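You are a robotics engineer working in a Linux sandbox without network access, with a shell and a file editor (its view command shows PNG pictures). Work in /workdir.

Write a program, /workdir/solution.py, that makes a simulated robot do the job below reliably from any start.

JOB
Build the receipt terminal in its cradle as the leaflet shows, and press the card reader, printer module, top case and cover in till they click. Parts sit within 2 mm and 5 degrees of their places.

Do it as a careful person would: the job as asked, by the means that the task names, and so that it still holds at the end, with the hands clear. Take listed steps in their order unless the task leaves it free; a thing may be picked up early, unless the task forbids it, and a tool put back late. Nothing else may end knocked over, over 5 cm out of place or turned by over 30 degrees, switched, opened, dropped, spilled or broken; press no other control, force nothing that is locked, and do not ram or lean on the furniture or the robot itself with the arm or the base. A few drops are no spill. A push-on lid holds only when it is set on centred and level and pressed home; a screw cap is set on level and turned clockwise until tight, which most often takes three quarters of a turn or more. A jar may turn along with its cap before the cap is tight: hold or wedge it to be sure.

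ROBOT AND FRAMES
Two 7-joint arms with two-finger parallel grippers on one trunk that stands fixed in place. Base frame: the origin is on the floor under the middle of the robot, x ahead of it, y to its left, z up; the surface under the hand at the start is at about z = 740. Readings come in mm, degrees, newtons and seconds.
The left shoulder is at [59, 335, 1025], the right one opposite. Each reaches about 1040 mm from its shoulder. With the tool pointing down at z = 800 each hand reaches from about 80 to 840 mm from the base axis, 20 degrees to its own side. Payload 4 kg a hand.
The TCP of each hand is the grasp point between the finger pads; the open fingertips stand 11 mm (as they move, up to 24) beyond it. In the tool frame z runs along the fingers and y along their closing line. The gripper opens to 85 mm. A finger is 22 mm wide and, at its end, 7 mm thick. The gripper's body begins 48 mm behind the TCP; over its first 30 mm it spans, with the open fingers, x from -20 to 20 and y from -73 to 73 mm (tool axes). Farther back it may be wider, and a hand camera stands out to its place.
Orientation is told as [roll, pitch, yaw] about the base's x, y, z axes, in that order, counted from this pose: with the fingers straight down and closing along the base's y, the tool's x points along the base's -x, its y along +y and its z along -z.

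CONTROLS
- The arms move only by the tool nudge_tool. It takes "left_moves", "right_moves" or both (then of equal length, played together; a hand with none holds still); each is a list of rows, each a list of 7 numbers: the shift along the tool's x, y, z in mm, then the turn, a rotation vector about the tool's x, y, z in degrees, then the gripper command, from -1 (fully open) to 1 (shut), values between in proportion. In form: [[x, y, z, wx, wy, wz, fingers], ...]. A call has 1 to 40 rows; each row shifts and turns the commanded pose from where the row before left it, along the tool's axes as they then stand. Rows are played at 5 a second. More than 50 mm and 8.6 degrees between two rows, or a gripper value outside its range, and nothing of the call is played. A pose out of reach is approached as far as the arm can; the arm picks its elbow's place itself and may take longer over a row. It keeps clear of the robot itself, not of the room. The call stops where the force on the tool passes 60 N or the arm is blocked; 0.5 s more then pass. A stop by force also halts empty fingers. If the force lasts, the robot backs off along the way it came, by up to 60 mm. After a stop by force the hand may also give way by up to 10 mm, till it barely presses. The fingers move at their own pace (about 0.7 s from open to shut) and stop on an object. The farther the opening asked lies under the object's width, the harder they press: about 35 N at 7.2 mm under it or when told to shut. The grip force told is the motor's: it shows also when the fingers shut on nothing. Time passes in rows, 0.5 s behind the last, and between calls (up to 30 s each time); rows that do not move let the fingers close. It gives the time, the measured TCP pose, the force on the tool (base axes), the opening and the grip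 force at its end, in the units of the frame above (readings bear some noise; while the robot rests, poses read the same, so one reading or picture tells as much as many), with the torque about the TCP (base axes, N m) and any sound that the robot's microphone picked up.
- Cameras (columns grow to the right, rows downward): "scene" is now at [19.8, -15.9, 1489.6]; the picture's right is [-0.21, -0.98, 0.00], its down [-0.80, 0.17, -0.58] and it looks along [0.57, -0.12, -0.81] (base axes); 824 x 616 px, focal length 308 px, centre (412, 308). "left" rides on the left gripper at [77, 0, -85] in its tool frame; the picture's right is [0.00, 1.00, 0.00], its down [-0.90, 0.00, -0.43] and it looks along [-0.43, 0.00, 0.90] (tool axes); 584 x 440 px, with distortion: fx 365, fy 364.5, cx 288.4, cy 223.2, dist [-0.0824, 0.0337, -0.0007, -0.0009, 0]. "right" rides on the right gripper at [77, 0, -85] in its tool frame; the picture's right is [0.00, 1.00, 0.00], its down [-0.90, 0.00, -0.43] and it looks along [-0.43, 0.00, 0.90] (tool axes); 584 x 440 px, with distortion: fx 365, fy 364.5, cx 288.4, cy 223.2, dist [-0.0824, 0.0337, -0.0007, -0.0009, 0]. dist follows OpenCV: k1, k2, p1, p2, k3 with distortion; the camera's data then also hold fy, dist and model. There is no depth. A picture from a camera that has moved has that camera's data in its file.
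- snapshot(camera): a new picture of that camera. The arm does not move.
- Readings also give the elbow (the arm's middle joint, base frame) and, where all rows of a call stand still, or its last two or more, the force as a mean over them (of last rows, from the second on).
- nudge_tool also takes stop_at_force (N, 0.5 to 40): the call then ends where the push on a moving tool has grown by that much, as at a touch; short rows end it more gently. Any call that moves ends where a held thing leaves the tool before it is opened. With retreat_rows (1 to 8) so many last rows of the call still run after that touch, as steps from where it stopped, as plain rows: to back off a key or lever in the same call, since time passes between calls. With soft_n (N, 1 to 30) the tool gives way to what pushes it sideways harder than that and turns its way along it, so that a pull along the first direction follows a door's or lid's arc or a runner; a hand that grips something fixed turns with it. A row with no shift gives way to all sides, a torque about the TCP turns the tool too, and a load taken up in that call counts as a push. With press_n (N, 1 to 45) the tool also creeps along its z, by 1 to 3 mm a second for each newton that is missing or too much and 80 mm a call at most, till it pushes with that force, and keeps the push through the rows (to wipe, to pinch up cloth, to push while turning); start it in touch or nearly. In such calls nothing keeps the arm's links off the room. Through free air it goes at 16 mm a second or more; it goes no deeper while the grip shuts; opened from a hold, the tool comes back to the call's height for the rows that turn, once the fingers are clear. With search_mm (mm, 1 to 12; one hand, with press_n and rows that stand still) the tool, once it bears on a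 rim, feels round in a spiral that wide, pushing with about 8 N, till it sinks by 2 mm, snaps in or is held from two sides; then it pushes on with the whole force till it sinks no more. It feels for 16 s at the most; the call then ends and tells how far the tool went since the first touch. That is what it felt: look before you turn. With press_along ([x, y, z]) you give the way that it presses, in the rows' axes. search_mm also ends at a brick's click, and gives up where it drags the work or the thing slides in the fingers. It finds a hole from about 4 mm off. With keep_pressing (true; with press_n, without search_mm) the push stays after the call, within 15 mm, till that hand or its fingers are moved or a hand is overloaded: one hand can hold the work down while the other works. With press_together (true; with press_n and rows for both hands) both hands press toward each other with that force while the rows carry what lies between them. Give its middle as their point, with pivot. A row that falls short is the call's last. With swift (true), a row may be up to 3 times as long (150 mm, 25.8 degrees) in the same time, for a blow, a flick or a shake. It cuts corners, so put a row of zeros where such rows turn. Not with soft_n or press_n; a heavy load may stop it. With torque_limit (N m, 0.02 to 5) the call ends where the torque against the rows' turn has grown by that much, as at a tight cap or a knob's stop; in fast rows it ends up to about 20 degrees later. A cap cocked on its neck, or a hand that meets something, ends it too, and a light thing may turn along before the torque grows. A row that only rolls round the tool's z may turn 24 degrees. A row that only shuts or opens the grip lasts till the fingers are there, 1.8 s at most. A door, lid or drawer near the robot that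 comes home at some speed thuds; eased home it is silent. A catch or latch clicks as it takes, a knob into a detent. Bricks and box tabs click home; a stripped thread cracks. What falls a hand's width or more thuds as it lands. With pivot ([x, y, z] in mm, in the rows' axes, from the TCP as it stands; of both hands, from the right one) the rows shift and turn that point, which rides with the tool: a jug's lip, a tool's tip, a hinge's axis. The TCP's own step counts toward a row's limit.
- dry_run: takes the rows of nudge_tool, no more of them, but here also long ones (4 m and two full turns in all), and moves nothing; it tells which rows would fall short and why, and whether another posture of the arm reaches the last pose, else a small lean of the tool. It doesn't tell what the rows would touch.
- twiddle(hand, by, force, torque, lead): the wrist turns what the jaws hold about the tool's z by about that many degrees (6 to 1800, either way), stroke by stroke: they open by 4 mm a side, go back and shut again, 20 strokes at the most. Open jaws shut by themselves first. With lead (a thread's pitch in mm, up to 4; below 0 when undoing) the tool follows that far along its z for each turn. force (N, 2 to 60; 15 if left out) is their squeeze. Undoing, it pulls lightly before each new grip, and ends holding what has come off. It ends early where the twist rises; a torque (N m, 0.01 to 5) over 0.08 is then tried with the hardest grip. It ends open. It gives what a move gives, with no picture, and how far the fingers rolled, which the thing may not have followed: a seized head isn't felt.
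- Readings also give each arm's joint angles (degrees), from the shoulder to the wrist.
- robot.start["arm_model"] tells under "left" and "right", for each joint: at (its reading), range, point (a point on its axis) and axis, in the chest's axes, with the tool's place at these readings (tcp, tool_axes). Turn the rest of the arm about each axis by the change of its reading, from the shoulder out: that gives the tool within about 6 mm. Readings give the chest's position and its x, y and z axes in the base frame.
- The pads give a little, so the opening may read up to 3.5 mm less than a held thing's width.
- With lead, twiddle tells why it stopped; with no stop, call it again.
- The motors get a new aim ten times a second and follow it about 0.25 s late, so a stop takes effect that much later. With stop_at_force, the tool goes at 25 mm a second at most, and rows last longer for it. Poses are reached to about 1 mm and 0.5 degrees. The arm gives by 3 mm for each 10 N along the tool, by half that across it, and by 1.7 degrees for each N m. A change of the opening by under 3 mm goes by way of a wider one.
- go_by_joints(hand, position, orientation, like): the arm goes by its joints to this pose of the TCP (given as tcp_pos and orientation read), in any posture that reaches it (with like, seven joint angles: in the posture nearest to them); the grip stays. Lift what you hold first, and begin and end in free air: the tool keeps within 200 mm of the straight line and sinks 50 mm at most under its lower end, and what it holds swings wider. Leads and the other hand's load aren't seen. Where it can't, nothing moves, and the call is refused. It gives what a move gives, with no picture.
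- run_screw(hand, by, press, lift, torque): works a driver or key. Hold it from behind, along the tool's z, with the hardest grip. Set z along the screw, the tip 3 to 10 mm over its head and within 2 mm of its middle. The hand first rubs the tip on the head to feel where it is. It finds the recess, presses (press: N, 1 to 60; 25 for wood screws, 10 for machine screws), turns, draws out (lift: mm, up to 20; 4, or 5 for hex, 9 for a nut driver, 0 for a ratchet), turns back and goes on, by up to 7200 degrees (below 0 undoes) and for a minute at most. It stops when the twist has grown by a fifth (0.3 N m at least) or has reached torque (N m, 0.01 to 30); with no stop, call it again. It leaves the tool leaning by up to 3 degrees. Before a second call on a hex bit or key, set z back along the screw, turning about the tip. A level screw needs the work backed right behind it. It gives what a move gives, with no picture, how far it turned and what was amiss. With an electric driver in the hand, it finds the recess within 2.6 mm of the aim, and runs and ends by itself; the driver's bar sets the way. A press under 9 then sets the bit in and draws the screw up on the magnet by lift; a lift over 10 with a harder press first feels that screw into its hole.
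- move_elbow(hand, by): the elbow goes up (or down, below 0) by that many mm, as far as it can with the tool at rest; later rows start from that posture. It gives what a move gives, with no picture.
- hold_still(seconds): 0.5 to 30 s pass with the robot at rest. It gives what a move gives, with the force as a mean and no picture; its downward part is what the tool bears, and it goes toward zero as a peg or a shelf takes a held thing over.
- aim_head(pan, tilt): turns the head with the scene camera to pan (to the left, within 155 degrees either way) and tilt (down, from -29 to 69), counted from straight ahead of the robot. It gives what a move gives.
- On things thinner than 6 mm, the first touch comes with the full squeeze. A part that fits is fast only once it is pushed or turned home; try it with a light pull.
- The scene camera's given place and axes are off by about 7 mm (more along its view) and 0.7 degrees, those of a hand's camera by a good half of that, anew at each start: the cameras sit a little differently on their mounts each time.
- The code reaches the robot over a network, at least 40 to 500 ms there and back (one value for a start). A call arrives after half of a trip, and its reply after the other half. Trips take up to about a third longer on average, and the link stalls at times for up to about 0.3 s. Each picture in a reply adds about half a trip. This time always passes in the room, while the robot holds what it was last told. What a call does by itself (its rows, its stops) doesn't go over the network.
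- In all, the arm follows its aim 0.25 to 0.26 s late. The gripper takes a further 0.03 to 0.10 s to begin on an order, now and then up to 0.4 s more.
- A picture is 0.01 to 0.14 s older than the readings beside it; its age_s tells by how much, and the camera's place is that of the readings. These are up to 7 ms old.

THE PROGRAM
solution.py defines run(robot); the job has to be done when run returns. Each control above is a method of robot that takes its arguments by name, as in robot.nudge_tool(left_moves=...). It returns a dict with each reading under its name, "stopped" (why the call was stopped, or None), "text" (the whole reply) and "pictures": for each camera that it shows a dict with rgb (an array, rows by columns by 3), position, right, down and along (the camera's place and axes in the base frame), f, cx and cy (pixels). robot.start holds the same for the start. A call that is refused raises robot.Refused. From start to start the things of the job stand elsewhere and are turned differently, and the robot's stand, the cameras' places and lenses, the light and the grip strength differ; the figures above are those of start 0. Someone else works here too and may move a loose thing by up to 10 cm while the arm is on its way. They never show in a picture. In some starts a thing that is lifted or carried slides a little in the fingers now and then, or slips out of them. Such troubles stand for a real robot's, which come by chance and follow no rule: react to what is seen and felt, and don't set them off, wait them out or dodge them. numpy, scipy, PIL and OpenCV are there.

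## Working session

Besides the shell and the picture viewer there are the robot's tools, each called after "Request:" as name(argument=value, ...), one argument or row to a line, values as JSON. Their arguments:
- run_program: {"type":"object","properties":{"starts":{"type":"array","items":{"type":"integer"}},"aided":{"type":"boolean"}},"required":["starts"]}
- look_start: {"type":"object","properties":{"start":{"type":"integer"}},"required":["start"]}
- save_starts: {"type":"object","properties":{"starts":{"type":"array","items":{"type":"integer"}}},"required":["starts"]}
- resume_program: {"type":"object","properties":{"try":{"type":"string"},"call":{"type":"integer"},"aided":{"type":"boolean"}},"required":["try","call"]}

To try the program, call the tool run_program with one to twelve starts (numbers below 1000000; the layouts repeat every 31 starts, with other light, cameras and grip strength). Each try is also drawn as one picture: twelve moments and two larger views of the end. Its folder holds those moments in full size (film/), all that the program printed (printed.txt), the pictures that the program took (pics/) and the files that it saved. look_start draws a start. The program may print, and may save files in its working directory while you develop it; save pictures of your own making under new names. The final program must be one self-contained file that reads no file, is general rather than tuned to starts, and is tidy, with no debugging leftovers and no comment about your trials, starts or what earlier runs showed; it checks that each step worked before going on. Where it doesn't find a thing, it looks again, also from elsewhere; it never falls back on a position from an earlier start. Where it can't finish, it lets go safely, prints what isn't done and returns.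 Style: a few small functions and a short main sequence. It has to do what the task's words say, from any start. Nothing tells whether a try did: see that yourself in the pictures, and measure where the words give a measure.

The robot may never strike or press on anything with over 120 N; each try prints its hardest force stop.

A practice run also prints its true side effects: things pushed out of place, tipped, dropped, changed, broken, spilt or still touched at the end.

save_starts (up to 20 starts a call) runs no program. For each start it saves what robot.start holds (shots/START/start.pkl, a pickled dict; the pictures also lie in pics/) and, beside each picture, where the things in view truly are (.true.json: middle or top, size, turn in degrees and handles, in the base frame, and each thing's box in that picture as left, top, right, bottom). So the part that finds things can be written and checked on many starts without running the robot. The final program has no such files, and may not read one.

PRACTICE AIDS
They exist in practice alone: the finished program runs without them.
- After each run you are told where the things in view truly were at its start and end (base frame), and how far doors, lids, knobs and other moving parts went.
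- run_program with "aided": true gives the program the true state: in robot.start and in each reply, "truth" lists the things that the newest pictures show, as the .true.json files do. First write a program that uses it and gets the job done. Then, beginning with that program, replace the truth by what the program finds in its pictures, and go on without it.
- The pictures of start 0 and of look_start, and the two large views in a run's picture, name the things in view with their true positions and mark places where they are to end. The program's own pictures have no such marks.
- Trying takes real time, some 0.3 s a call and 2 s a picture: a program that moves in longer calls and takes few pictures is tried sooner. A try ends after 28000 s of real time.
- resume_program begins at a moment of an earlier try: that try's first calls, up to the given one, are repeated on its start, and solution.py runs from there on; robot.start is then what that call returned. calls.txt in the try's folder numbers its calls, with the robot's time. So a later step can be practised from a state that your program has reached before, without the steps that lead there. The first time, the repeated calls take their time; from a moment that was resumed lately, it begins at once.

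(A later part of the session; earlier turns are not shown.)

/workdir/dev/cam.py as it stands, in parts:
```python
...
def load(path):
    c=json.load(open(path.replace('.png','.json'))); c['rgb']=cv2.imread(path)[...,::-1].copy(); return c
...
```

```bash
cd /workdir; ls; ls dev runs; cat dev/p1_geometry.py; cat dev/p2_vision.py
```

```text
dev
pics
runs
shots
solution.py
start0
v
dev:
ba.py
ba18.pkl
base.py
build.sh
cam.py
data18.py
edges18.py
fit18.py
intr18.py
joint18.pkl
joint18.py
list.py
mont.py
p1_geometry.py
p2_vision.py
showlog.py
sol.py
viz.py

runs:
003_start0
004_start0
005_start18
006_start18
"""Build the receipt terminal in its cradle.

Every part is known as a few convex solids. The hand cameras are calibrated on the cradle, the parts are
found by colour and measured by their edges, on the bench, in the fingers and in the case.
Units are mm, degrees and newtons. A pose is a 4 x 4 matrix. The axes of a part are those of the finished
terminal: x from the card slot to the printer, y to the left, z up from the part's underside.
"""
import itertools
from dataclasses import dataclass

import cv2
import numpy as np
from scipy.ndimage import gaussian_filter1d
from scipy.optimize import least_squares
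from scipy.spatial import ConvexHull
from scipy.spatial.transform import Rotation

# ---------------------------------------------------------------- poses


def pose(shift=(0, 0, 0), turn=(0, 0, 0)):
    """The pose with this shift and this rotation vector."""
    matrix = np.eye(4)
    matrix[:3, :3] = Rotation.from_rotvec(np.array(turn, float), degrees=True).as_matrix()
    matrix[:3, 3] = shift
    return matrix


def flat(x, y, z, yaw=0.0):
    return pose((x, y, z), (0, 0, yaw))


def raised(matrix, by):
    return flat(0, 0, by) @ matrix


def inv(matrix):
    return np.linalg.inv(matrix)


def apply(matrix, points):
    return np.asarray(points, float) @ matrix[:3, :3].T + matrix[:3, 3]


def turn_of(matrix):
    return Rotation.from_matrix(matrix[:3, :3]).as_rotvec(degrees=True)


def yaw_of(matrix):
    return np.degrees(np.arctan2(matrix[1, 0], matrix[0, 0]))


def wrap(angle):
    return (angle + 180) % 360 - 180


def gap(a, b):
    """Distance and angle between two poses."""
    return np.linalg.norm(a[:3, 3] - b[:3, 3]), np.linalg.norm(turn_of(inv(a) @ b))


def unit(vectors):
    return vectors / (np.linalg.norm(vectors, axis=-1, keepdims=True) + 1e-9)


# ---------------------------------------------------------------- shapes


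def box(x, y, z, colour, bevel=0.0):
    """A box between these bounds, as (corners, colour); a bevel rounds its edges."""
    corners = np.array(list(itertools.product(x, y, z)), float)
    if bevel:
        inward = np.sign(corners.mean(0) - corners) * bevel
        steps = [(0, 1, 1), (1, 0, 1), (1, 1, 0), (.3, .3, 1), (.3, 1, .3), (1, .3, .3)]
        corners = np.vstack([corners + inward * step for step in steps])
    return corners, colour


def rod(axis, span, middle, radius, colour, sides=12):
    """A cylinder along one of the axes; middle gives its other two coordinates."""
    angles = np.arange(sides) * 2 * np.pi / sides
    ring = np.array(middle) + radius * np.c_[np.cos(angles), np.sin(angles)]
    return np.vstack([np.insert(ring, axis, end, axis=1) for end in span]), colour


def mirrored(axis, *solids):
    """The solids and their mirror images along this axis."""
    flip = np.where(np.arange(3) == axis, -1, 1)
    return [*solids, *((corners * flip, colour) for corners, colour in solids)]


class Shape:
    """Convex solids, with their face planes and points sampled along their edges."""

    def __init__(self, *solids):
        planes, colours, self.starts, samples = [], [], [], []
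        for corners, colour in solids:
            hull = ConvexHull(corners)
            faces = np.unique(hull.equations.round(4) + 0.0, axis=0)
            self.starts.append(len(planes))
            planes.extend(faces)
            colours.append(colour)
            samples.extend(self.edge_samples(hull))
        self.planes, self.colours = np.array(planes), np.array(colours, float)
        samples = np.array(samples)
        self.points, self.tangents, self.left, self.right = samples[np.abs(samples[:, 0, 2]) > 0.5].transpose(1, 0, 2)
        self.corners = np.vstack([corners for corners, _ in solids])
        self.low, self.high = self.corners.min(0), self.corners.max(0)
        self.middle = (self.low + self.high) / 2

    @staticmethod
    def edge_samples(hull, spacing=2.5):
        for face, (triangle, neighbours) in enumerate(zip(hull.simplices, hull.neighbors)):
            for k, other in enumerate(neighbours):
                left, right = hull.equations[face, :3], hull.equations[other, :3]
                if other > face and left @ right < 0.9999:
                    a, b = hull.points[np.delete(triangle, k)]
                    count = int(np.linalg.norm(b - a) / spacing + 0.3)
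                    for i in range(count):
                        yield a + (b - a) * (i + 0.75) / (count + 0.5), unit(b - a), left, right

    def cast(self, origins, directions):
        """Depth, solid and face normal where each ray first meets the shape (depth inf for a miss)."""
        slope = directions @ self.planes[:, :3].T
        slope[slope == 0] = 1e-9
        depth = -(origins @ self.planes[:, :3].T + self.planes[:, 3]) / slope
        entering = np.where(slope < 0, depth, -np.inf)
        enter = np.maximum.reduceat(entering, self.starts, axis=1)
        leave = np.minimum.reduceat(np.where(slope > 0, depth, np.inf), self.starts, axis=1)
        enter[(enter > leave) | (enter < 0)] = np.inf
        nearest = enter.min(1)
        face = (entering == nearest[:, None]).argmax(1)
        return nearest, enter.argmin(1), self.planes[face, :3]


TEAL, BROWN, GREY, LIGHT = (62, 132, 140), (160, 102, 60), (135, 137, 140), (170, 172, 175)
WHITE, STEEL, BLACK, GLASS = (235, 232, 222), (195, 196, 198), (38, 38, 42), (72, 86, 98)
RED, YELLOW, GREEN, BLUE = (215, 70, 60), (225, 195, 60), (60, 160, 85), (66, 106, 175)
ORANGE, OLIVE, LAMINATE, HOLE = (225, 145, 65), (140, 130, 50), (62, 78, 72), (50, 70, 72)

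BENCH = Shape(box((-3000, 3000), (-3000, 3000), (-10, 0), TEAL))
CRADLE = Shape(
    box((-120, 120), (-57.7, 57.7), (0, 8), BROWN),
    box((-103, 103), (-41, 41), (8, 11), GREY),
    *mirrored(0, box((102.6, 104.8), (-39, 39), (8, 30), LIGHT)),
    *mirrored(1, box((-101, 101), (40.5, 42.9), (8, 30), LIGHT),
              *mirrored(0, box((70, 116.7), (44, 54.6), (8, 18), BROWN), box((106, 116.7), (31, 44), (8, 18), BROWN)),
              *(solid for x in (-68, -3) for solid in (
                  box((x - 5, x + 5), (24, 28.5), (11, 30), LIGHT),
                  box((x - 5, x + 5), (28.5, 40.5), (11, 35), LIGHT))),
              box((-43, 13), (19.7, 22), (11, 16.5), GREY),
              box((28, 30.2), (17, 27), (11, 35), LIGHT),
              box((39, 42), (30, 39), (11, 30), LIGHT)),
    *(box((x - 1, x + 1), (-12, 12), (11, 16.5), GREY) for x in (-50.5, 20.5)))
READER = Shape(
    box((-8, 14), (-20, 20), (0, 9.2), BLACK),
    box((-14, -8), (-20, 20), (0, 9.4), ORANGE),
    box((-7.7, 13), (-20, 20), (9.2, 9.4), STEEL))
BATTERY = Shape(
    box((-34, 34), (-19, 19), (0, 18), GREEN, bevel=3),
    box((-22, 22), (-12, 12), (18, 18.1), WHITE))
BOARD = Shape(
    box((-63, 63), (-28, 28), (0, 2.5), LAMINATE),
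    box((-52.5, -8), (-23, 15), (2.5, 6), STEEL),
    box((-2.5, 10), (-22, 0), (2.5, 5), STEEL),
    box((16.5, 33), (-18, -1), (2.5, 6), WHITE),
    box((12.5, 34), (2.5, 20), (2.5, 5), OLIVE),
    box((-55.5, -46.5), (19.5, 26.5), (2.5, 6), STEEL),
    box((53, 62), (14.5, 26.5), (2.5, 5), STEEL),
    box((-62, -56), (-24, 23), (2.5, 6), BLACK),
    rod(2, (2.5, 6.4), (49.5, -12), 11, YELLOW),
    rod(2, (6.4, 6.5), (49.5, -12), 6, STEEL))
PRINTER = Shape(
    box((-26, 20), (-31, 31), (0, 28), BLACK),
    box((20, 29), (-31, 31), (12, 28), BLACK),
    box((-25.7, -20.8), (-28, 28), (28, 31.5), WHITE),
    *mirrored(1, box((-25, -11.5), (28.7, 31.2), (30, 31.5), STEEL), box((-26, 29), (31, 33), (12, 27), BLACK),
              box((13, 25), (31, 33), (27, 31.5), BLACK), box((-26, -10), (31, 33), (27, 31.5), BLACK)),
    box((-22, -13.5), (33.5, 36), (26, 31), WHITE),
    box((-30.5, -27), (-20, -14), (20, 25), WHITE))
KEYPAD = Shape(
    box((-30, 30), (-38, 38), (0, 4), WHITE),
    *mirrored(1, rod(2, (4, 4.1), (0, 34), 2.4, HOLE, 6)),
    box((-15, 25.7), (-26.5, 26.5), (4, 13), BLACK),
    *(box((-25.7, -16.3), (y - 8.2, y + 8.2), (4, 13), colour) for y, colour in ((18.3, RED), (0, YELLOW), (-18.3, GREEN))))
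DISPLAY = Shape(
    box((-28, 28), (-38, 38), (0, 5), STEEL),
    *mirrored(1, rod(2, (5, 5.1), (0, 34), 2.4, HOLE, 6)),
    box((-21.5, 21.5), (-26.7, 26.7), (5, 10), BLACK),
    box((-18.5, 18.5), (-23.9, 23.9), (10, 10.1), GLASS))
TOP_CASE = Shape(
    *mirrored(0, box((62, 69.5), (-43, 43), (0, 16.5), BLUE, bevel=2.5)),
    *(box(x, (-30, 30), (14, 16.5), BLUE) for x in ((-65, -59.5), (-4.5, 10), (55, 65))),
    *mirrored(1, box((-69.5, 69.5), (36, 43), (0, 16.5), BLUE, bevel=2.5), box((-65, 65), (27.5, 39), (14, 16.5), BLUE),
              (np.array([(x, y, z) for y in (35, 39) for x, z in ((-55, 16), (-37, 31), (4, 31), (6, 16))]), BLUE)))
ROLL = Shape(rod(1, (-28.5, 28.5), (0, 15), 15, WHITE, 32), rod(1, (-28.6, 28.6), (0, 15), 5.5, BLACK))
COVER = Shape(
    box((-35.5, 35.5), (-43, 43), (0, 24.7), WHITE, bevel=3),
    box((-27.2, -24.2), (-30, 30), (24.7, 24.8), BLACK),
    box((-6, 6), (-16, 16), (24.7, 35), WHITE, bevel=1.5))


def tip_reach(width):
    """How far the fingertips stand beyond the tool point at this opening."""
    return np.interp(width, (0, 10, 25.5, 40.6, 55, 70.7, 85), (23.9, 24.1, 23.9, 22.3, 19.8, 16.0, 10.5))


def finger_shape(width):
    """The fingers and their links in the tool's axes, drawn a little stout."""
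    y, z = width / 2, tip_reach(width)
    return Shape(*mirrored(1, box((-12.5, 12.5), (y - 0.7, y + 9), (z - 40, z + 1), BLACK),
                           box((-8, 8), (y + 6, y + 16), (z - 42, z - 13), BLACK),
                           box((-15, 15), (y + 1, y + 22), (z - 80, z - 40), BLACK),
                           box((-15, 15), (y + 15, y + 52), (z - 90, z - 48), BLACK)))


# ---------------------------------------------------------------- seeing


class Picture:
    """A camera picture; correction is the camera's true pose in the axes of the reported one."""

    def __init__(self, data, correction=np.eye(4), fingers=()):
        self.rgb = cv2.GaussianBlur(data["rgb"].astype(np.float32), (0, 0), 0.7)
        self.reported = np.eye(4)
        self.reported[:3, :3] = Rotation.from_matrix(np.c_[data["right"], data["down"], data["along"]]).as_matrix()
        self.reported[:3, 3] = data["position"]
        self.pose = self.reported @ correction
        self.lens = np.array([[data["f"], 0, data["cx"]], [0, data.get("fy", data["f"]), data["cy"]], [0, 0, 1.0]])
        self.dist = np.array(data.get("dist", np.zeros(5)), float)
        self.fingers = list(fingers)

    def project(self, points):
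        local = apply(inv(self.pose), points)
        x, y = np.moveaxis(np.clip(local[..., :2] / np.maximum(local[..., 2:], 1), -2, 2), -1, 0)
        k1, k2, p1, p2, k3 = self.dist
        r2 = x * x + y * y
        radial = 1 + r2 * (k1 + r2 * (k2 + r2 * k3))
        bent = np.stack([x * radial + 2 * p1 * x * y + p2 * (r2 + 2 * x * x),
                         y * radial + 2 * p2 * x * y + p1 * (r2 + 2 * y * y)], -1)
        return bent * np.diag(self.lens)[:2] + self.lens[:2, 2]

    def rays(self, pixels):
        straight = cv2.undistortPoints(np.array(pixels, float).reshape(-1, 1, 2), self.lens, self.dist)[:, 0]
        return unit(np.c_[straight, np.ones(len(straight))] @ self.pose[:3, :3].T)

    def holds(self, pixels, margin=4):
        return np.all((pixels > margin) & (pixels < np.array(self.rgb.shape[1::-1]) - 1 - margin), axis=-1)

    def sample(self, pixels):
        """Colours at a two-dimensional array of pixels."""
        return cv2.remap(self.rgb, pixels.astype(np.float32), None, cv2.INTER_LINEAR, borderMode=cv2.BORDER_REPLICATE)


def render(scene, origins, directions):
    """Colour, depth and index of the thing that each ray meets; scene is a list of (shape, pose)."""
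    colour, depth = np.zeros((len(directions), 3)), np.full(len(directions), np.inf)
    index = np.full(len(directions), -1)
    for k, (shape, where) in enumerate(scene):
        starts = np.broadcast_to(apply(inv(where), origins), directions.shape)
        local = directions @ where[:3, :3]
        radius = np.linalg.norm(shape.high - shape.middle)
        near = np.flatnonzero(np.linalg.norm(np.cross(shape.middle - starts, local), axis=1) < radius)
        hit, solid, normal = shape.cast(starts[near], local[near])
        first = hit < depth[near]
        shade = 0.6 + 0.4 * normal[first] @ where[2, :3]
        near = near[first]
        colour[near], depth[near], index[near] = shape.colours[solid[first]] * shade[:, None], hit[first], k
    return colour, depth, index


@dataclass
class Edges:
    """The visible edge points of a shape, and how strongly the picture steps near each."""
    points: np.ndarray
    pixels: np.ndarray
    normals: np.ndarray
    offsets: np.ndarray
    strength: np.ndarray

    def nearest_peak(self, around, within):
        """For each point the offset of the best step near the given one, and its strength."""
        window = np.exp(-0.5 * ((self.offsets - around[:, None]) / within) ** 2)
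        peaks = (self.strength >= np.roll(self.strength, 1, 1)) & (self.strength > np.roll(self.strength, -1, 1))
        peaks[:, [0, -1]] = False
        merit = self.strength * window * peaks
        best, rows = merit.argmax(1).clip(1, len(self.offsets) - 2), np.arange(len(around))
        before, at, after = (self.strength[rows, best + k] for k in (-1, 0, 1))
        between = np.clip(0.5 * (before - after) / np.minimum(before - 2 * at + after, -1e-6), -0.5, 0.5)
        return self.offsets[best] + between * (self.offsets[1] - self.offsets[0]), at * (merit.max(1) > 0.02)


def find_edges(picture, shape, where, scene, reach):
    """Compare the picture with the edges that the shape would show there, up to reach pixels to each side."""
    eye = picture.pose[:3, 3]
    sight = apply(inv(where), eye) - shape.points
    left, right = np.sum(sight * shape.left, 1) > 0, np.sum(sight * shape.right, 1) > 0
    sharp = np.sum(shape.left * shape.right, 1) < 0.6
    pixels = picture.project(apply(where, shape.points))
    keep = ((left != right) | (left & sharp)) & picture.holds(pixels)
    if not keep.any():
        return None
    points, pixels = shape.points[keep], pixels[keep]
    along = unit(picture.project(apply(where, points + shape.tangents[keep])) - pixels)
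    normals = along[:, ::-1] * (-1, 1)
    everything = [(shape, where), *scene, *picture.fingers]
    probes = np.vstack([pixels, pixels + 1.2 * normals, pixels - 1.2 * normals])
    colour, depth, index = (np.stack(np.split(a, 3)) for a in render(everything, eye, picture.rays(probes)))
    step = colour[1] - colour[2]
    keep = ((depth[0] > np.linalg.norm(apply(where, points) - eye, axis=1) - 0.6) & (np.linalg.norm(step, axis=1) > 25)
            & np.all(index <= len(scene), axis=0))
    if keep.sum() < 8:
        return None
    points, pixels, along, normals, step = (a[keep] for a in (points, pixels, along, normals, step))
    offsets = np.arange(-reach - 2, reach + 2.1, 0.5)
    across = pixels[:, None] + offsets[:, None] * normals[:, None]
    profile = sum(picture.sample(across + k * along[:, None]) for k in (-2, -1, 0, 1, 2)) / 5
    slope = np.gradient(profile, 0.5, axis=1)
    agreeing = np.maximum(np.einsum("nsc,nc->ns", slope, unit(step)), 0)
    strength = 0.8 * agreeing + 0.2 * np.linalg.norm(slope, axis=2)
    return Edges(points, pixels, normals, offsets, strength / (strength + 12))


def moved(shape, where, change):
    """The pose after a shift and turn (six numbers) in the shape's own axes, about its middle."""
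    return where @ pose(shape.middle + change[:3], change[3:]) @ pose(-shape.middle)


def best_change(edges, jacobian, blur):
    """The change, in units of its spread, that lays the most edge points on steps of the picture."""
    random = np.random.default_rng(0)
    count = jacobian.shape[1]
    elite, scatter = np.zeros((1, count)), 1.0
    for size in (3000, 1000, 600, 400):
        strength = gaussian_filter1d(edges.strength, 2 * max(blur * scatter, 0.5), axis=1, mode="nearest")
        strength[:, [0, -1]] = 0
        trials = elite[np.arange(size) % len(elite)] + scatter * random.standard_normal((size, count))
        trials[:len(elite)] = elite
        index = np.rint((trials @ jacobian.T - edges.offsets[0]) * 2).astype(int).clip(0, len(edges.offsets) - 1)
        score = strength[np.arange(len(jacobian)), index].mean(1) - 0.002 * np.sum(trials ** 2, 1)
        elite, scatter = trials[np.argsort(-score)[:12]], scatter * 0.35
    return elite[0]


def fit(picture, shape, where, scene, spread):
    """Fit the shape's pose to the picture's edges; spread tells how far off each of its six numbers may be.

    Returns the pose and the share of its edges that the picture bears out.
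    """
    basis = np.diag(np.array(spread, float))[np.flatnonzero(spread)]
    total, support = np.zeros(len(basis)), 0.0
    scale = picture.lens[0, 0] / np.linalg.norm(apply(where, shape.middle) - picture.pose[:3, 3])
    swing = scale * (max(spread[:3]) + np.radians(max(spread[3:])) * np.linalg.norm(shape.high - shape.middle) / 2)
    for stage in range(3):
        here = moved(shape, where, total @ basis)
        edges = find_edges(picture, shape, here, scene, int(min(4 + 3 * swing, 70)) if stage == 0 else 4)
        if edges is None:
            return where, 0.0
        nudged = [picture.project(apply(moved(shape, where, (total + 0.01 * k) @ basis), edges.points))
                  for k in np.eye(len(basis))]
        jacobian = np.sum((np.array(nudged) - edges.pixels) * edges.normals, 2).T / 0.01
        change = best_change(edges, jacobian, swing / 5) if stage == 0 else np.zeros(len(basis))
        for within in (2.0, 1.3, 1.0, 1.0):
            found, strength = edges.nearest_peak(jacobian @ change, within)
            miss = found - jacobian @ change
            weighted = jacobian.T * strength / (1 + (miss / (0.6 * within)) ** 2)
            change += np.linalg.solve(weighted @ jacobian + np.eye(len(basis)), weighted @ miss - total - change)
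        total += change
        support = np.mean((strength > 0.25) & (np.abs(miss) < 1.2))
    return moved(shape, where, total @ basis), support
```

```bash
cd /workdir; cat dev/base.py dev/viz.py dev/joint18.py dev/list.py dev/build.sh; python dev/list.py
```

```text
import numpy as np, cv2, pickle, time
from scipy.spatial.transform import Rotation as Rot
R0=np.diag([-1.,1,-1])
def ori2R(o): return Rot.from_euler('xyz',o,degrees=True).as_matrix()@R0
def R2ori(R): return Rot.from_matrix(R@R0.T).as_euler('xyz',degrees=True)
class Arm:
    def __init__(s,robot,side):
        s.robot=robot; s.side=side; s.grip=-1.; s.read(robot.start)
    def read(s,r):
        s.r=r; s.p=np.array(r[s.side+'_tcp_pos'],float); s.R=ori2R(r[s.side+'_orientation'])
        return r
    def rows(s,p,R,step=45.,turn=8.,p0=None,Rs=None,grip=None):
        p0=s.p if p0 is None else p0; Rs=s.R if Rs is None else Rs
        grip=s.grip if grip is None else grip
        rv=Rot.from_matrix(Rs.T@R).as_rotvec(degrees=True)
        n=int(max(1,np.ceil(np.linalg.norm(p-p0)/step),np.ceil(np.linalg.norm(rv)/turn)))
        out=[];Rc=Rs
        for i in range(n):
            out.append([*(Rc.T@(p-p0)/n),*(rv/n),grip]); Rc=Rc@Rot.from_rotvec(rv/n,degrees=True).as_matrix()
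        return [[float(v) for v in r] for r in out]
    def play(s,rows,**k):
        return s.read(s.robot.nudge_tool(**{s.side+'_moves':rows},**k))
    def go(s,p,R=None,step=45.,turn=8.,**k):
        R=s.R if R is None else R
        p=np.array(p,float)
        r=s.play(s.rows(p,R,step,turn),**k)
        print(s.side,'go',p.round(1),R2ori(R).round(1),'->',s.p,r[s.side+'_orientation'],r['stopped'],'t',r['t'],r[s.side+'_joint angles'],list(r.get('pictures',{})))
        return r
CAM=np.array([77.,0,-85]); ALONG=np.array([-0.43,0,0.903])
def campose(target,dist,ori,up=0):
    R=ori2R(ori); c=np.array(target,float)-dist*(R@ALONG)+up*(R@np.array([-0.903,0,-0.43]))
    return c-R@CAM,R
import sys; sys.path.insert(0,'/workdir/dev')
from sol import *
import pickle
def overlay(pic,shape,where,scene,size=440,half=None,text='',edges=True):
    c=pic.project(apply(where,shape.corners)); mid=(c.min(0)+c.max(0))/2
    half=half or max((c.max(0)-c.min(0)).max()/2+12,30)
    half=min(half,300); k=size/(2*half)
    M=np.array([[-k,0,size/2+k*mid[0]],[0,-k,size/2+k*mid[1]]])
    im=cv2.warpAffine(pic.rgb,M,(size,size),flags=cv2.INTER_CUBIC).clip(0,255).astype(np.uint8)
    e=find_edges(pic,shape,where,scene,4) if edges else None
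    if e is not None:
        f,s=e.nearest_peak(np.zeros(len(e.points)),1.0)
        for p,ok in zip(e.pixels@M[:,:2].T+M[:,2],(s>.25)&(abs(f)<1.2)):
            cv2.circle(im,(int(p[0]*16),int(p[1]*16)),18,(0,255,0) if ok else (255,0,255),-1,cv2.LINE_AA,4)
    for i,t in enumerate(text.split('\n')):
        cv2.putText(im,t,(4,16+16*i),0,.5,(0,0,0),3);cv2.putText(im,t,(4,16+16*i),0,.5,(255,255,0),1)
    return im
def sheet(ims,f,cols=4):
    ims=list(ims)
    while len(ims)%cols: ims.append(np.zeros_like(ims[0]))
    cv2.imwrite(f,np.vstack([np.hstack(ims[i:i+cols]) for i in range(0,len(ims),cols)])[...,::-1])
def mount(side): return np.array([[0,-.9026,-.4305,77],[1,0,0,0],[0,-.4305,.9026,-85],[0,0,0,1]])
def six(T): return np.r_[T[:3,3],turn_of(T)].round(2)
np.set_printoptions(suppress=True,linewidth=200)
from fit18 import *
import sol
def joint(P,T,C,names,rounds=3,zfree=True):
    sides=sorted(C)
    for it in range(rounds):
        obs=[]
        for n in names:
            for p in P[n]:
                p.pose=p.reported@C[p.side]
                W,s=fit(p,SH[n],T[n],scene,(1.5,1.5,1.5,0,0,.5)) if it==0 else (T[n],1)
                e=find_edges(p,SH[n],W,scene,4)
                if e is None: continue
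                f,st=e.nearest_peak(np.zeros(len(e.points)),1.3);k=st>.2
                obs.append((n,p,e.points[k],e.pixels[k]+f[k,None]*e.normals[k],e.normals[k],st[k]*min(1,(200/k.sum())**.5)))
        def unpack(x):
            C2={s:C[s]@pose(x[6*i:6*i+3],x[6*i+3:6*i+6]) for i,s in enumerate(sides)};o=6*len(sides)
            T2={n:T[n]@flat(*x[o+4*i:o+4*i+4]*[1,1,0,1]) for i,n in enumerate(names)}
            return C2,T2
        def res(x):
            C2,T2=unpack(x);r=[]
            for n,p,pts,uv,nr,w in obs:
                p.pose=p.reported@C2[p.side]
                r.append(w*np.sum((p.project(apply(T2[n],pts))-uv)*nr,1))
            return np.concatenate(r)
        s=least_squares(res,np.zeros(6*len(sides)+4*len(names)),loss='cauchy',f_scale=.3,diff_step=None,max_nfev=12)
        C,T=unpack(s.x)
        print(it,np.median(abs(s.fun)),{k:six(v) for k,v in C.items()})
    for n in names:
        for p in P[n]: p.pose=p.reported@C[p.side]
        print(n,six(T[n]))
    return C,T
def per_edge(shape,views,minn=12):
    # group the residuals by model edge and solve the two offsets across it
    G={}
    for p,W,sc in views:
        e=find_edges(p,shape,W,sc,5)
        if e is None: continue
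        f,st=e.nearest_peak(np.zeros(len(e.points)),2.5)
        J=np.array([np.sum((p.project(apply(W,e.points+d))-e.pixels)*e.normals,1) for d in np.eye(3)]).T
        for q,j,ff,s in zip(e.points,J,f,st):
            i=np.argmin(np.abs(shape.points-q).sum(1));t=np.abs(shape.tangents[i]);ax=t.argmax()
            if t[ax]<.999: continue
            key=('xyz'[ax],)+tuple(np.delete(q,ax).round(1));G.setdefault(key,[]).append((*np.delete(j,ax),ff,s))
    out=[]
    for k in sorted(G):
        a=np.array(G[k])
        if len(a)<minn: continue
        x=np.zeros(2)
        for it in range(8):
            r=a[:,2]-a[:,:2]@x;w=a[:,3]/(1+(r/(1 if it<3 else .5))**2);A=a[:,:2].T*w
            x=np.linalg.solve(A@a[:,:2]+.5*np.eye(2),A@a[:,2])
        out.append(f"{k[0]}({k[1]:g},{k[2]:g})->({k[1]+x[0]:.1f},{k[2]+x[1]:.1f}) n{len(a)} s{np.median(a[:,3]):.1f} r{np.median(abs(r)):.1f}")
    return out
if __name__=='__main__':
    P={n:list(pics(n)) for n in SH};T={n:flat(*POSE[n][:2],754 if n=='boar' else 740,POSE[n][2]) for n in SH}
    C={s:pose(BA[s,6][:3],BA[s,6][3:]) for s in('left','right')}
    C,T=joint(P,T,C,list(SH))
    pickle.dump((C,T),open('dev/joint18.pkl','wb'))
import json,pickle,numpy as np,cv2
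names=['card reader','green battery','main board','terminal printer module','keypad','display','top case','small paper roll','printer cover']
for s in range(33):
    T={}
    for c in ['scene','left','right']:
        for t in json.load(open(f'shots/{s}/pics/000_{c}.true.json'))['things']: T[t['name']]=t
    st=pickle.load(open(f'shots/{s}/start.pkl','rb'))
    b=np.array(T['bottom case']['centre'][:2])
    sh=[]
    for c in ['left','right']:
        g=cv2.cvtColor(st['pictures'][c]['rgb'],cv2.COLOR_RGB2GRAY).astype(float)
        l=np.abs(cv2.Laplacian(g,cv2.CV_64F)); gr=np.hypot(cv2.Sobel(g,cv2.CV_64F,1,0),cv2.Sobel(g,cv2.CV_64F,0,1))
        sh.append(f"{np.percentile(l,99.5)/np.percentile(gr,99.5):.2f}/{np.median(l):.0f}")
    print(s,b,T['bottom case']['yaw'],sh,' '.join(f"{n.split()[-1][:4]}({T[n]['centre'][0]-b[0]:.0f},{T[n]['centre'][1]-b[1]:.0f})" if n in T else n+'?' for n in names))
#!/bin/bash
cd /workdir; cat dev/p[0-9]_*.py > dev/sol.py; cat dev/sol.py "$@" > solution.py
0 [ 595. -140.] -90.0 ['0.28/3', '0.16/3'] read(-98,295) batt(-157,211) boar(-25,147) modu(119,162) keyp(-29,-119) disp(-220,18) case(-56,-266) roll(48,396) cove(106,-160)
1 [645. -90.] -90.0 ['0.12/2', '0.16/3'] read(134,111) batt(-189,47) boar(-150,196) modu(-12,351) keyp(-182,-155) disp(-21,-136) case(-5,-284) roll(-7,91) cove(93,-122)
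2 [645.  60.] -90.0 ['0.22/3', '0.12/3'] read(-4,99) batt(-258,48) boar(-78,177) modu(126,159) keyp(82,-290) disp(-88,-124) case(-196,-280) roll(38,205) cove(32,-141)
3 [595. -90.] -90.0 ['0.13/3', '0.14/3'] read(156,-93) batt(-175,160) boar(-45,180) modu(-181,43) keyp(-216,-59) disp(-38,-145) case(-138,-267) roll(121,158) cove(59,-232)
4 [645.  10.] -90.0 ['0.21/3', '0.16/3'] read(-134,249) batt(-79,139) boar(-29,223) modu(129,123) keyp(5,-158) disp(-169,21) case(-196,-136) roll(98,349) cove(115,-142)
5 [595. -90.] -90.0 ['0.17/3', '0.29/3'] read(103,168) batt(-226,19) boar(-58,146) modu(112,-106) keyp(-11,-124) disp(-178,-194) case(-46,-378) roll(266,268) cove(104,-248)
6 [695.  60.] -90.0 ['0.17/3', '0.17/3'] read(-200,-31) batt(-96,342) boar(-136,230) modu(19,261) keyp(-177,-226) disp(-12,-130) case(96,-344) roll(-173,68) cove(102,-133)
7 [595.  10.] -90.0 ['0.13/3', '0.20/3'] read(21,247) batt(-189,-99) boar(48,120) modu(224,272) keyp(82,-294) disp(10,-149) case(-67,-315) roll(-80,212) cove(115,-162)
8 [595. -90.] -90.0 ['0.13/2', '0.15/3'] read(-13,139) batt(-197,223) boar(-80,207) modu(96,166) keyp(-202,-10) disp(-157,-169) case(3,-292) roll(-50,283) cove(-20,-143)
9 [595. -90.] -90.0 ['0.16/2', '0.15/3'] read(-165,141) batt(-148,271) boar(-23,204) modu(74,107) keyp(-193,-145) disp(-85,-271) case(53,-280) roll(-43,329) cove(94,-130)
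10 [ 645. -140.] -90.0 ['0.22/2', '0.11/3'] read(-123,-112) batt(-258,53) boar(-61,216) modu(85,178) keyp(-227,-62) disp(8,-159) case(-127,-295) roll(89,343) cove(130,-135)
11 [595.  60.] -90.0 ['0.18/3', '0.17/3'] read(2,-119) batt(132,114) boar(-127,219) modu(40,179) keyp(-132,-138) disp(-196,84) case(-208,-283) roll(16,298) cove(106,-242)
12 [595. -90.] -90.0 ['0.22/3', '0.24/3'] read(8,105) batt(67,348) boar(-61,211) modu(103,142) keyp(-209,-23) disp(31,-309) case(-107,-289) roll(-53,325) cove(61,-138)
13 [645. -40.] -90.0 ['0.24/3', '0.14/3'] read(-52,286) batt(-158,139) boar(-27,187) modu(97,152) keyp(-189,25) disp(-27,-135) case(12,-299) roll(196,251) cove(115,-132)
14 [645.  10.] -90.0 ['0.16/3', '0.22/3'] read(-162,173) batt(-57,340) boar(-20,232) modu(24,109) keyp(-184,59) disp(-144,-150) case(-131,-276) roll(119,199) cove(16,-146)
15 [595.  10.] -90.0 ['0.16/3', '0.28/3'] read(-66,237) batt(-226,-30) boar(-137,132) modu(150,176) keyp(-60,-185) disp(51,140) case(-163,-324) roll(-75,337) cove(83,-135)
16 [595. -40.] -90.0 ['0.28/3', '0.14/3'] read(42,232) batt(118,109) boar(-78,156) modu(209,275) keyp(-207,-97) disp(-14,-131) case(67,-282) roll(87,170) cove(100,-131)
17 [595. -90.] -90.0 ['0.24/3', '0.23/3'] read(111,365) batt(-5,-120) boar(-52,239) modu(126,174) keyp(-195,134) disp(-122,-172) case(42,-317) roll(-187,53) cove(83,-161)
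18 [595. -40.] -90.0 ['0.28/3', '0.30/3'] read(-227,1) batt(-66,134) boar(-30,215) modu(123,180) keyp(-173,-126) disp(-37,-146) case(-84,-305) roll(-65,348) cove(88,-230)
19 [645. -90.] -90.0 ['0.26/3', '0.13/3'] read(-83,318) batt(-24,125) boar(-30,228) modu(133,144) keyp(-136,-141) disp(-5,-140) case(-165,-292) roll(61,224) cove(2,-278)
20 [695.  10.] -90.0 ['0.19/3', '0.22/3'] read(-164,-26) batt(-98,298) boar(-114,123) modu(13,205) keyp(-126,-139) disp(14,-142) case(-64,-315) roll(1,346) cove(111,-166)
21 [645. -40.] -90.0 ['0.11/2', '0.18/3'] read(113,363) batt(-11,127) boar(-27,248) modu(123,159) keyp(-207,-18) disp(-96,-130) case(-60,-263) roll(-194,64) cove(122,-122)
22 [645. -90.] -90.0 ['0.22/3', '0.22/3'] read(-70,-200) batt(39,131) boar(-80,154) modu(-63,335) keyp(-214,-116) disp(20,-135) case(22,-321) roll(57,331) cove(118,-156)
23 [595. -90.] -90.0 ['0.24/3', '0.20/3'] read(114,356) batt(214,286) boar(-30,227) modu(96,155) keyp(-67,-124) disp(-200,79) case(-80,-266) roll(-98,137) cove(106,-123)
24 [645. -40.] -90.0 ['0.12/2', '0.26/3'] read(-167,-38) batt(112,-117) boar(-140,140) modu(52,357) keyp(-160,-119) disp(11,-110) case(-41,-258) roll(-4,122) cove(96,-259)
25 [595. -40.] -90.0 ['0.13/3', '0.30/3'] read(89,106) batt(148,159) boar(-30,215) modu(-17,341) keyp(-24,-155) disp(-154,-157) case(26,-297) roll(10,120) cove(112,-127)
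26 [645.  60.] -90.0 ['0.14/3', '0.22/3'] read(-267,88) batt(-84,-108) boar(-39,217) modu(131,141) keyp(-51,120) disp(28,-135) case(-140,-312) roll(72,342) cove(54,-288)
27 [595. -40.] -90.0 ['0.21/3', '0.20/3'] read(-22,121) batt(28,316) boar(-24,205) modu(125,134) keyp(-227,45) disp(-26,-137) case(-92,-289) roll(-193,237) cove(122,-118)
28 [695. -40.] -90.0 ['0.15/3', '0.14/3'] read(-224,132) batt(-13,305) boar(-44,184) modu(114,126) keyp(-139,-130) disp(-269,-26) case(-5,-344) roll(-184,-2) cove(28,-185)
29 [695. -40.] -90.0 ['0.14/2', '0.12/3'] read(-50,-116) batt(-5,119) boar(-124,234) modu(-33,368) keyp(-165,-112) disp(-180,27) case(-36,-323) roll(-189,137) cove(73,-171)
30 [595. -90.] -90.0 ['0.22/3', '0.13/3'] read(-205,113) batt(-81,307) boar(-6,209) modu(54,117) keyp(-200,-28) disp(-33,-390) case(-42,-259) roll(47,362) cove(93,-178)
31 [ 595. -140.] -90.0 ['0.16/3', '0.20/3'] read(-98,295) batt(-157,211) boar(-25,147) modu(119,162) keyp(-29,-119) disp(-220,18) case(-56,-266) roll(48,396) cove(106,-160)
32 [645. -90.] -90.0 ['0.27/3', '0.17/3'] read(134,111) batt(-189,47) boar(-150,196) modu(-12,351) keyp(-182,-155) disp(-21,-136) case(-5,-284) roll(-7,91) cove(93,-122)
```

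View /workdir/start0/pics/000_scene.png

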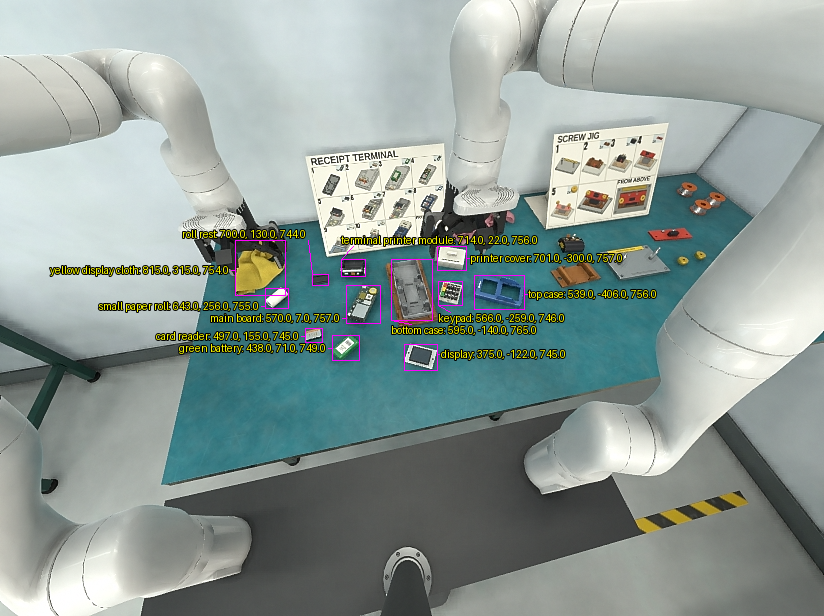

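```bash
cd /workdir; ls v | head -80; ls runs/005_start18 | head; cat shots/18/pics/000_scene.true.json | python -c "
import json,sys
d=json.load(sys.stdin)
print(d.keys())
for t in d['things']: print(t)
"; cat dev/fit18.py; cat dev/data18.py
```

```text
a.png
b.png
c.png
d.png
e.png
f.png
g.png
h.png
i.png
calls.txt
film
film.png
log.pkl
pics
printed.txt
solution.py
dict_keys(['time_s', 'things'])
{'name': 'green battery', 'centre': [529.0, 94.0, 749.0], 'size': [38.0, 68.0, 18.0], 'yaw': 123.0, 'tilt': 0, 'foot_top_z': [740.0, 758.0], 'box': [327, 302, 357, 332]}
{'name': 'main board', 'centre': [565.0, 175.0, 757.0], 'size': [56.0, 126.0, 6.0], 'yaw': -88.0, 'tilt': 0, 'foot_top_z': [754.0, 760.0], 'box': [290, 281, 317, 330]}
{'name': 'keypad', 'centre': [422.0, -166.0, 746.0], 'size': [76.0, 60.0, 13.0], 'yaw': -39.0, 'tilt': 0, 'foot_top_z': [740.0, 753.0], 'box': [446, 332, 489, 373]}
{'name': 'display', 'centre': [558.0, -186.0, 745.0], 'size': [76.0, 56.0, 10.0], 'yaw': -131.0, 'tilt': 0, 'foot_top_z': [740.0, 749.0], 'box': [445, 282, 487, 315]}
{'name': 'small paper roll', 'centre': [530.0, 308.0, 755.0], 'size': [57.0, 30.0, 30.0], 'yaw': -147.0, 'tilt': 0, 'foot_top_z': [740.0, 770.0], 'box': [228, 309, 254, 337]}
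{'name': 'card reader', 'centre': [368.0, -39.0, 745.0], 'size': [40.0, 28.0, 9.0], 'yaw': 74.0, 'tilt': 0, 'foot_top_z': [740.0, 749.0], 'box': [397, 371, 420, 389]}
{'name': 'terminal printer module', 'centre': [718.0, 140.0, 756.0], 'size': [71.0, 60.0, 32.0], 'yaw': -157.0, 'tilt': 0, 'foot_top_z': [740.0, 772.0], 'box': [307, 236, 339, 268]}
{'name': 'top case', 'centre': [511.0, -345.0, 756.0], 'size': [86.0, 139.0, 32.0], 'yaw': -79.0, 'tilt': 0, 'foot_top_z': [740.0, 772.0], 'box': [510, 280, 574, 340]}
{'name': 'printer cover', 'centre': [683.0, -270.0, 757.0], 'size': [86.0, 71.0, 35.0], 'yaw': 120.0, 'tilt': 0, 'foot_top_z': [740.0, 775.0], 'box': [469, 234, 514, 272]}
{'name': 'bottom case', 'centre': [595.0, -40.0, 765.0], 'size': [86.0, 210.0, 34.0], 'yaw': -90.0, 'tilt': 0, 'foot_top_z': [748.0, 782.0], 'box': [379, 248, 424, 328]}
{'name': 'board rest', 'centre': [565.0, 175.0, 747.0], 'size': [100.0, 40.0, 14.0], 'yaw': 0.0, 'tilt': 0, 'foot_top_z': [740.0, 754.0]}
from viz import *
import time
BA=pickle.load(open('dev/ba18.pkl','rb'))
log=pickle.load(open('runs/005_start18/log.pkl','rb'))
POSE=dict(bot=(595,-40,0),read=(368,-39,74+90),boar=(565,175,2),modu=(718,140,-67),keyp=(422,-166,51),disp=(558,-186,-41),case=(511,-345,11),roll=(530,308,-57),cove=(683,-270,210))
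SH=dict(bot=CRADLE,read=READER,boar=BOARD,modu=PRINTER,keyp=KEYPAD,disp=DISPLAY,case=TOP_CASE,roll=ROLL,cove=COVER)
scene=[(BENCH,flat(0,0,740))]
F=finger_shape(85)
def pics(n):
    for m,side,y,pt,r in log:
        if m.startswith(n):
            x=BA[side,6];c=dict(r['pictures'][side]);c['position']=c['position']-dict(left=[.23,.09,1.17],right=[.75,.27,.05])[side];p=Picture(c,pose(x[:3],x[3:]));p.fingers=[(F,p.reported@inv(mount(side)))];p.side=side
            yield p
if __name__=='__main__':
  ims=[]
  for n in SH:
    x,y,a=POSE[n];T=flat(x,y,754 if n=='boar' else 740,a);out=[]
    t=time.time()
    for k,p in enumerate(pics(n)):
        T0=T@flat(3,-4,0,3)
        W,s=fit(p,SH[n],T0,scene,(4,4,0,0,0,4));d=six(inv(T)@W)
        out.append([d[0],d[1],d[5],s])
        if k==3: ims.append(overlay(p,SH[n],W,scene,580))
    out=np.array(out);print(n,(time.time()-t)/len(out));print(out.T.round(2)[:,:16])
  sheet(ims,'v/a.png',3)
import pickle,sys,numpy as np,cv2
sys.path.insert(0,'dev')
from cam import *
from scipy.spatial.transform import Rotation as Rot
log=pickle.load(open('runs/005_start18/log.pkl','rb'))
BA=pickle.load(open('dev/ba18.pkl','rb'))
def fix(c,x):
    c=dict(c);A=axes(c);c['position']=c['position']+x[:3]@A
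    B=Rot.from_rotvec(x[3:6],degrees=True).as_matrix().T@A
    c['right'],c['down'],c['along']=B;return c
def views(*names): return [dict(fix(r['pictures'][s],BA[s,6]),yaw=y,pitch=p,side=s) for n,s,y,p,r in log if n in names]
POSE=dict(bot=(595,-40,0),read=(368,-39,74+90),boar=(565,175,2),modu=(718,140,-67),keyp=(422,-166,51),disp=(558,-186,-41),case=(511,-345,11),roll=(530,308,-57),cove=(683,-270,210))
def stack(cs,pose,z,w,h,res,mode='mean'):
    a=np.radians(pose[2]);u=np.array([np.cos(a),np.sin(a),0]);v=np.array([np.sin(a),-np.cos(a),0])
    ims=[]
    for c in cs:
        c=dict(c);rgb=c['rgb'].astype(np.float32)+1;m=np.ones(rgb.shape[:2],bool);m[265:,:170]=0;m[265:,415:]=0;rgb[~m]=np.nan
        X,Y=np.meshgrid((np.arange(int(w/res))+.5)*res-w/2,(np.arange(int(h/res))+.5)*res-h/2)
        P=np.array([pose[0],pose[1],z])+X[...,None]*u+Y[...,None]*v
        mp=proj(c,P).astype(np.float32)
        ims.append(cv2.remap(rgb,mp[...,0],mp[...,1],cv2.INTER_CUBIC,borderValue=(np.nan,)*3))
    return np.nan_to_num(np.nanmean(ims,0)).clip(0,255).astype(np.uint8)
def grid(im,w,h,res,step=10,label=''):
    im=im.copy()
    for x in range(-int(w/2/step)*step,int(w/2)+1,step):
        u=int((x+w/2)/res)
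        cv2.putText(im,str(x),(u-10,12),0,.35,(255,255,0),1)
        for y in range(-int(h/2/step)*step,int(h/2)+1,step):
            v=int((h/2-y)/res);cv2.drawMarker(im,(u,v),(255,0,255),0,5,1)
            cv2.putText(im,str(y),(0,v+4),0,.35,(255,255,0),1)
    cv2.putText(im,label,(30,32),0,.6,(255,255,0),2)
    return im
def save(f,im): cv2.imwrite(f,im[...,::-1])
```

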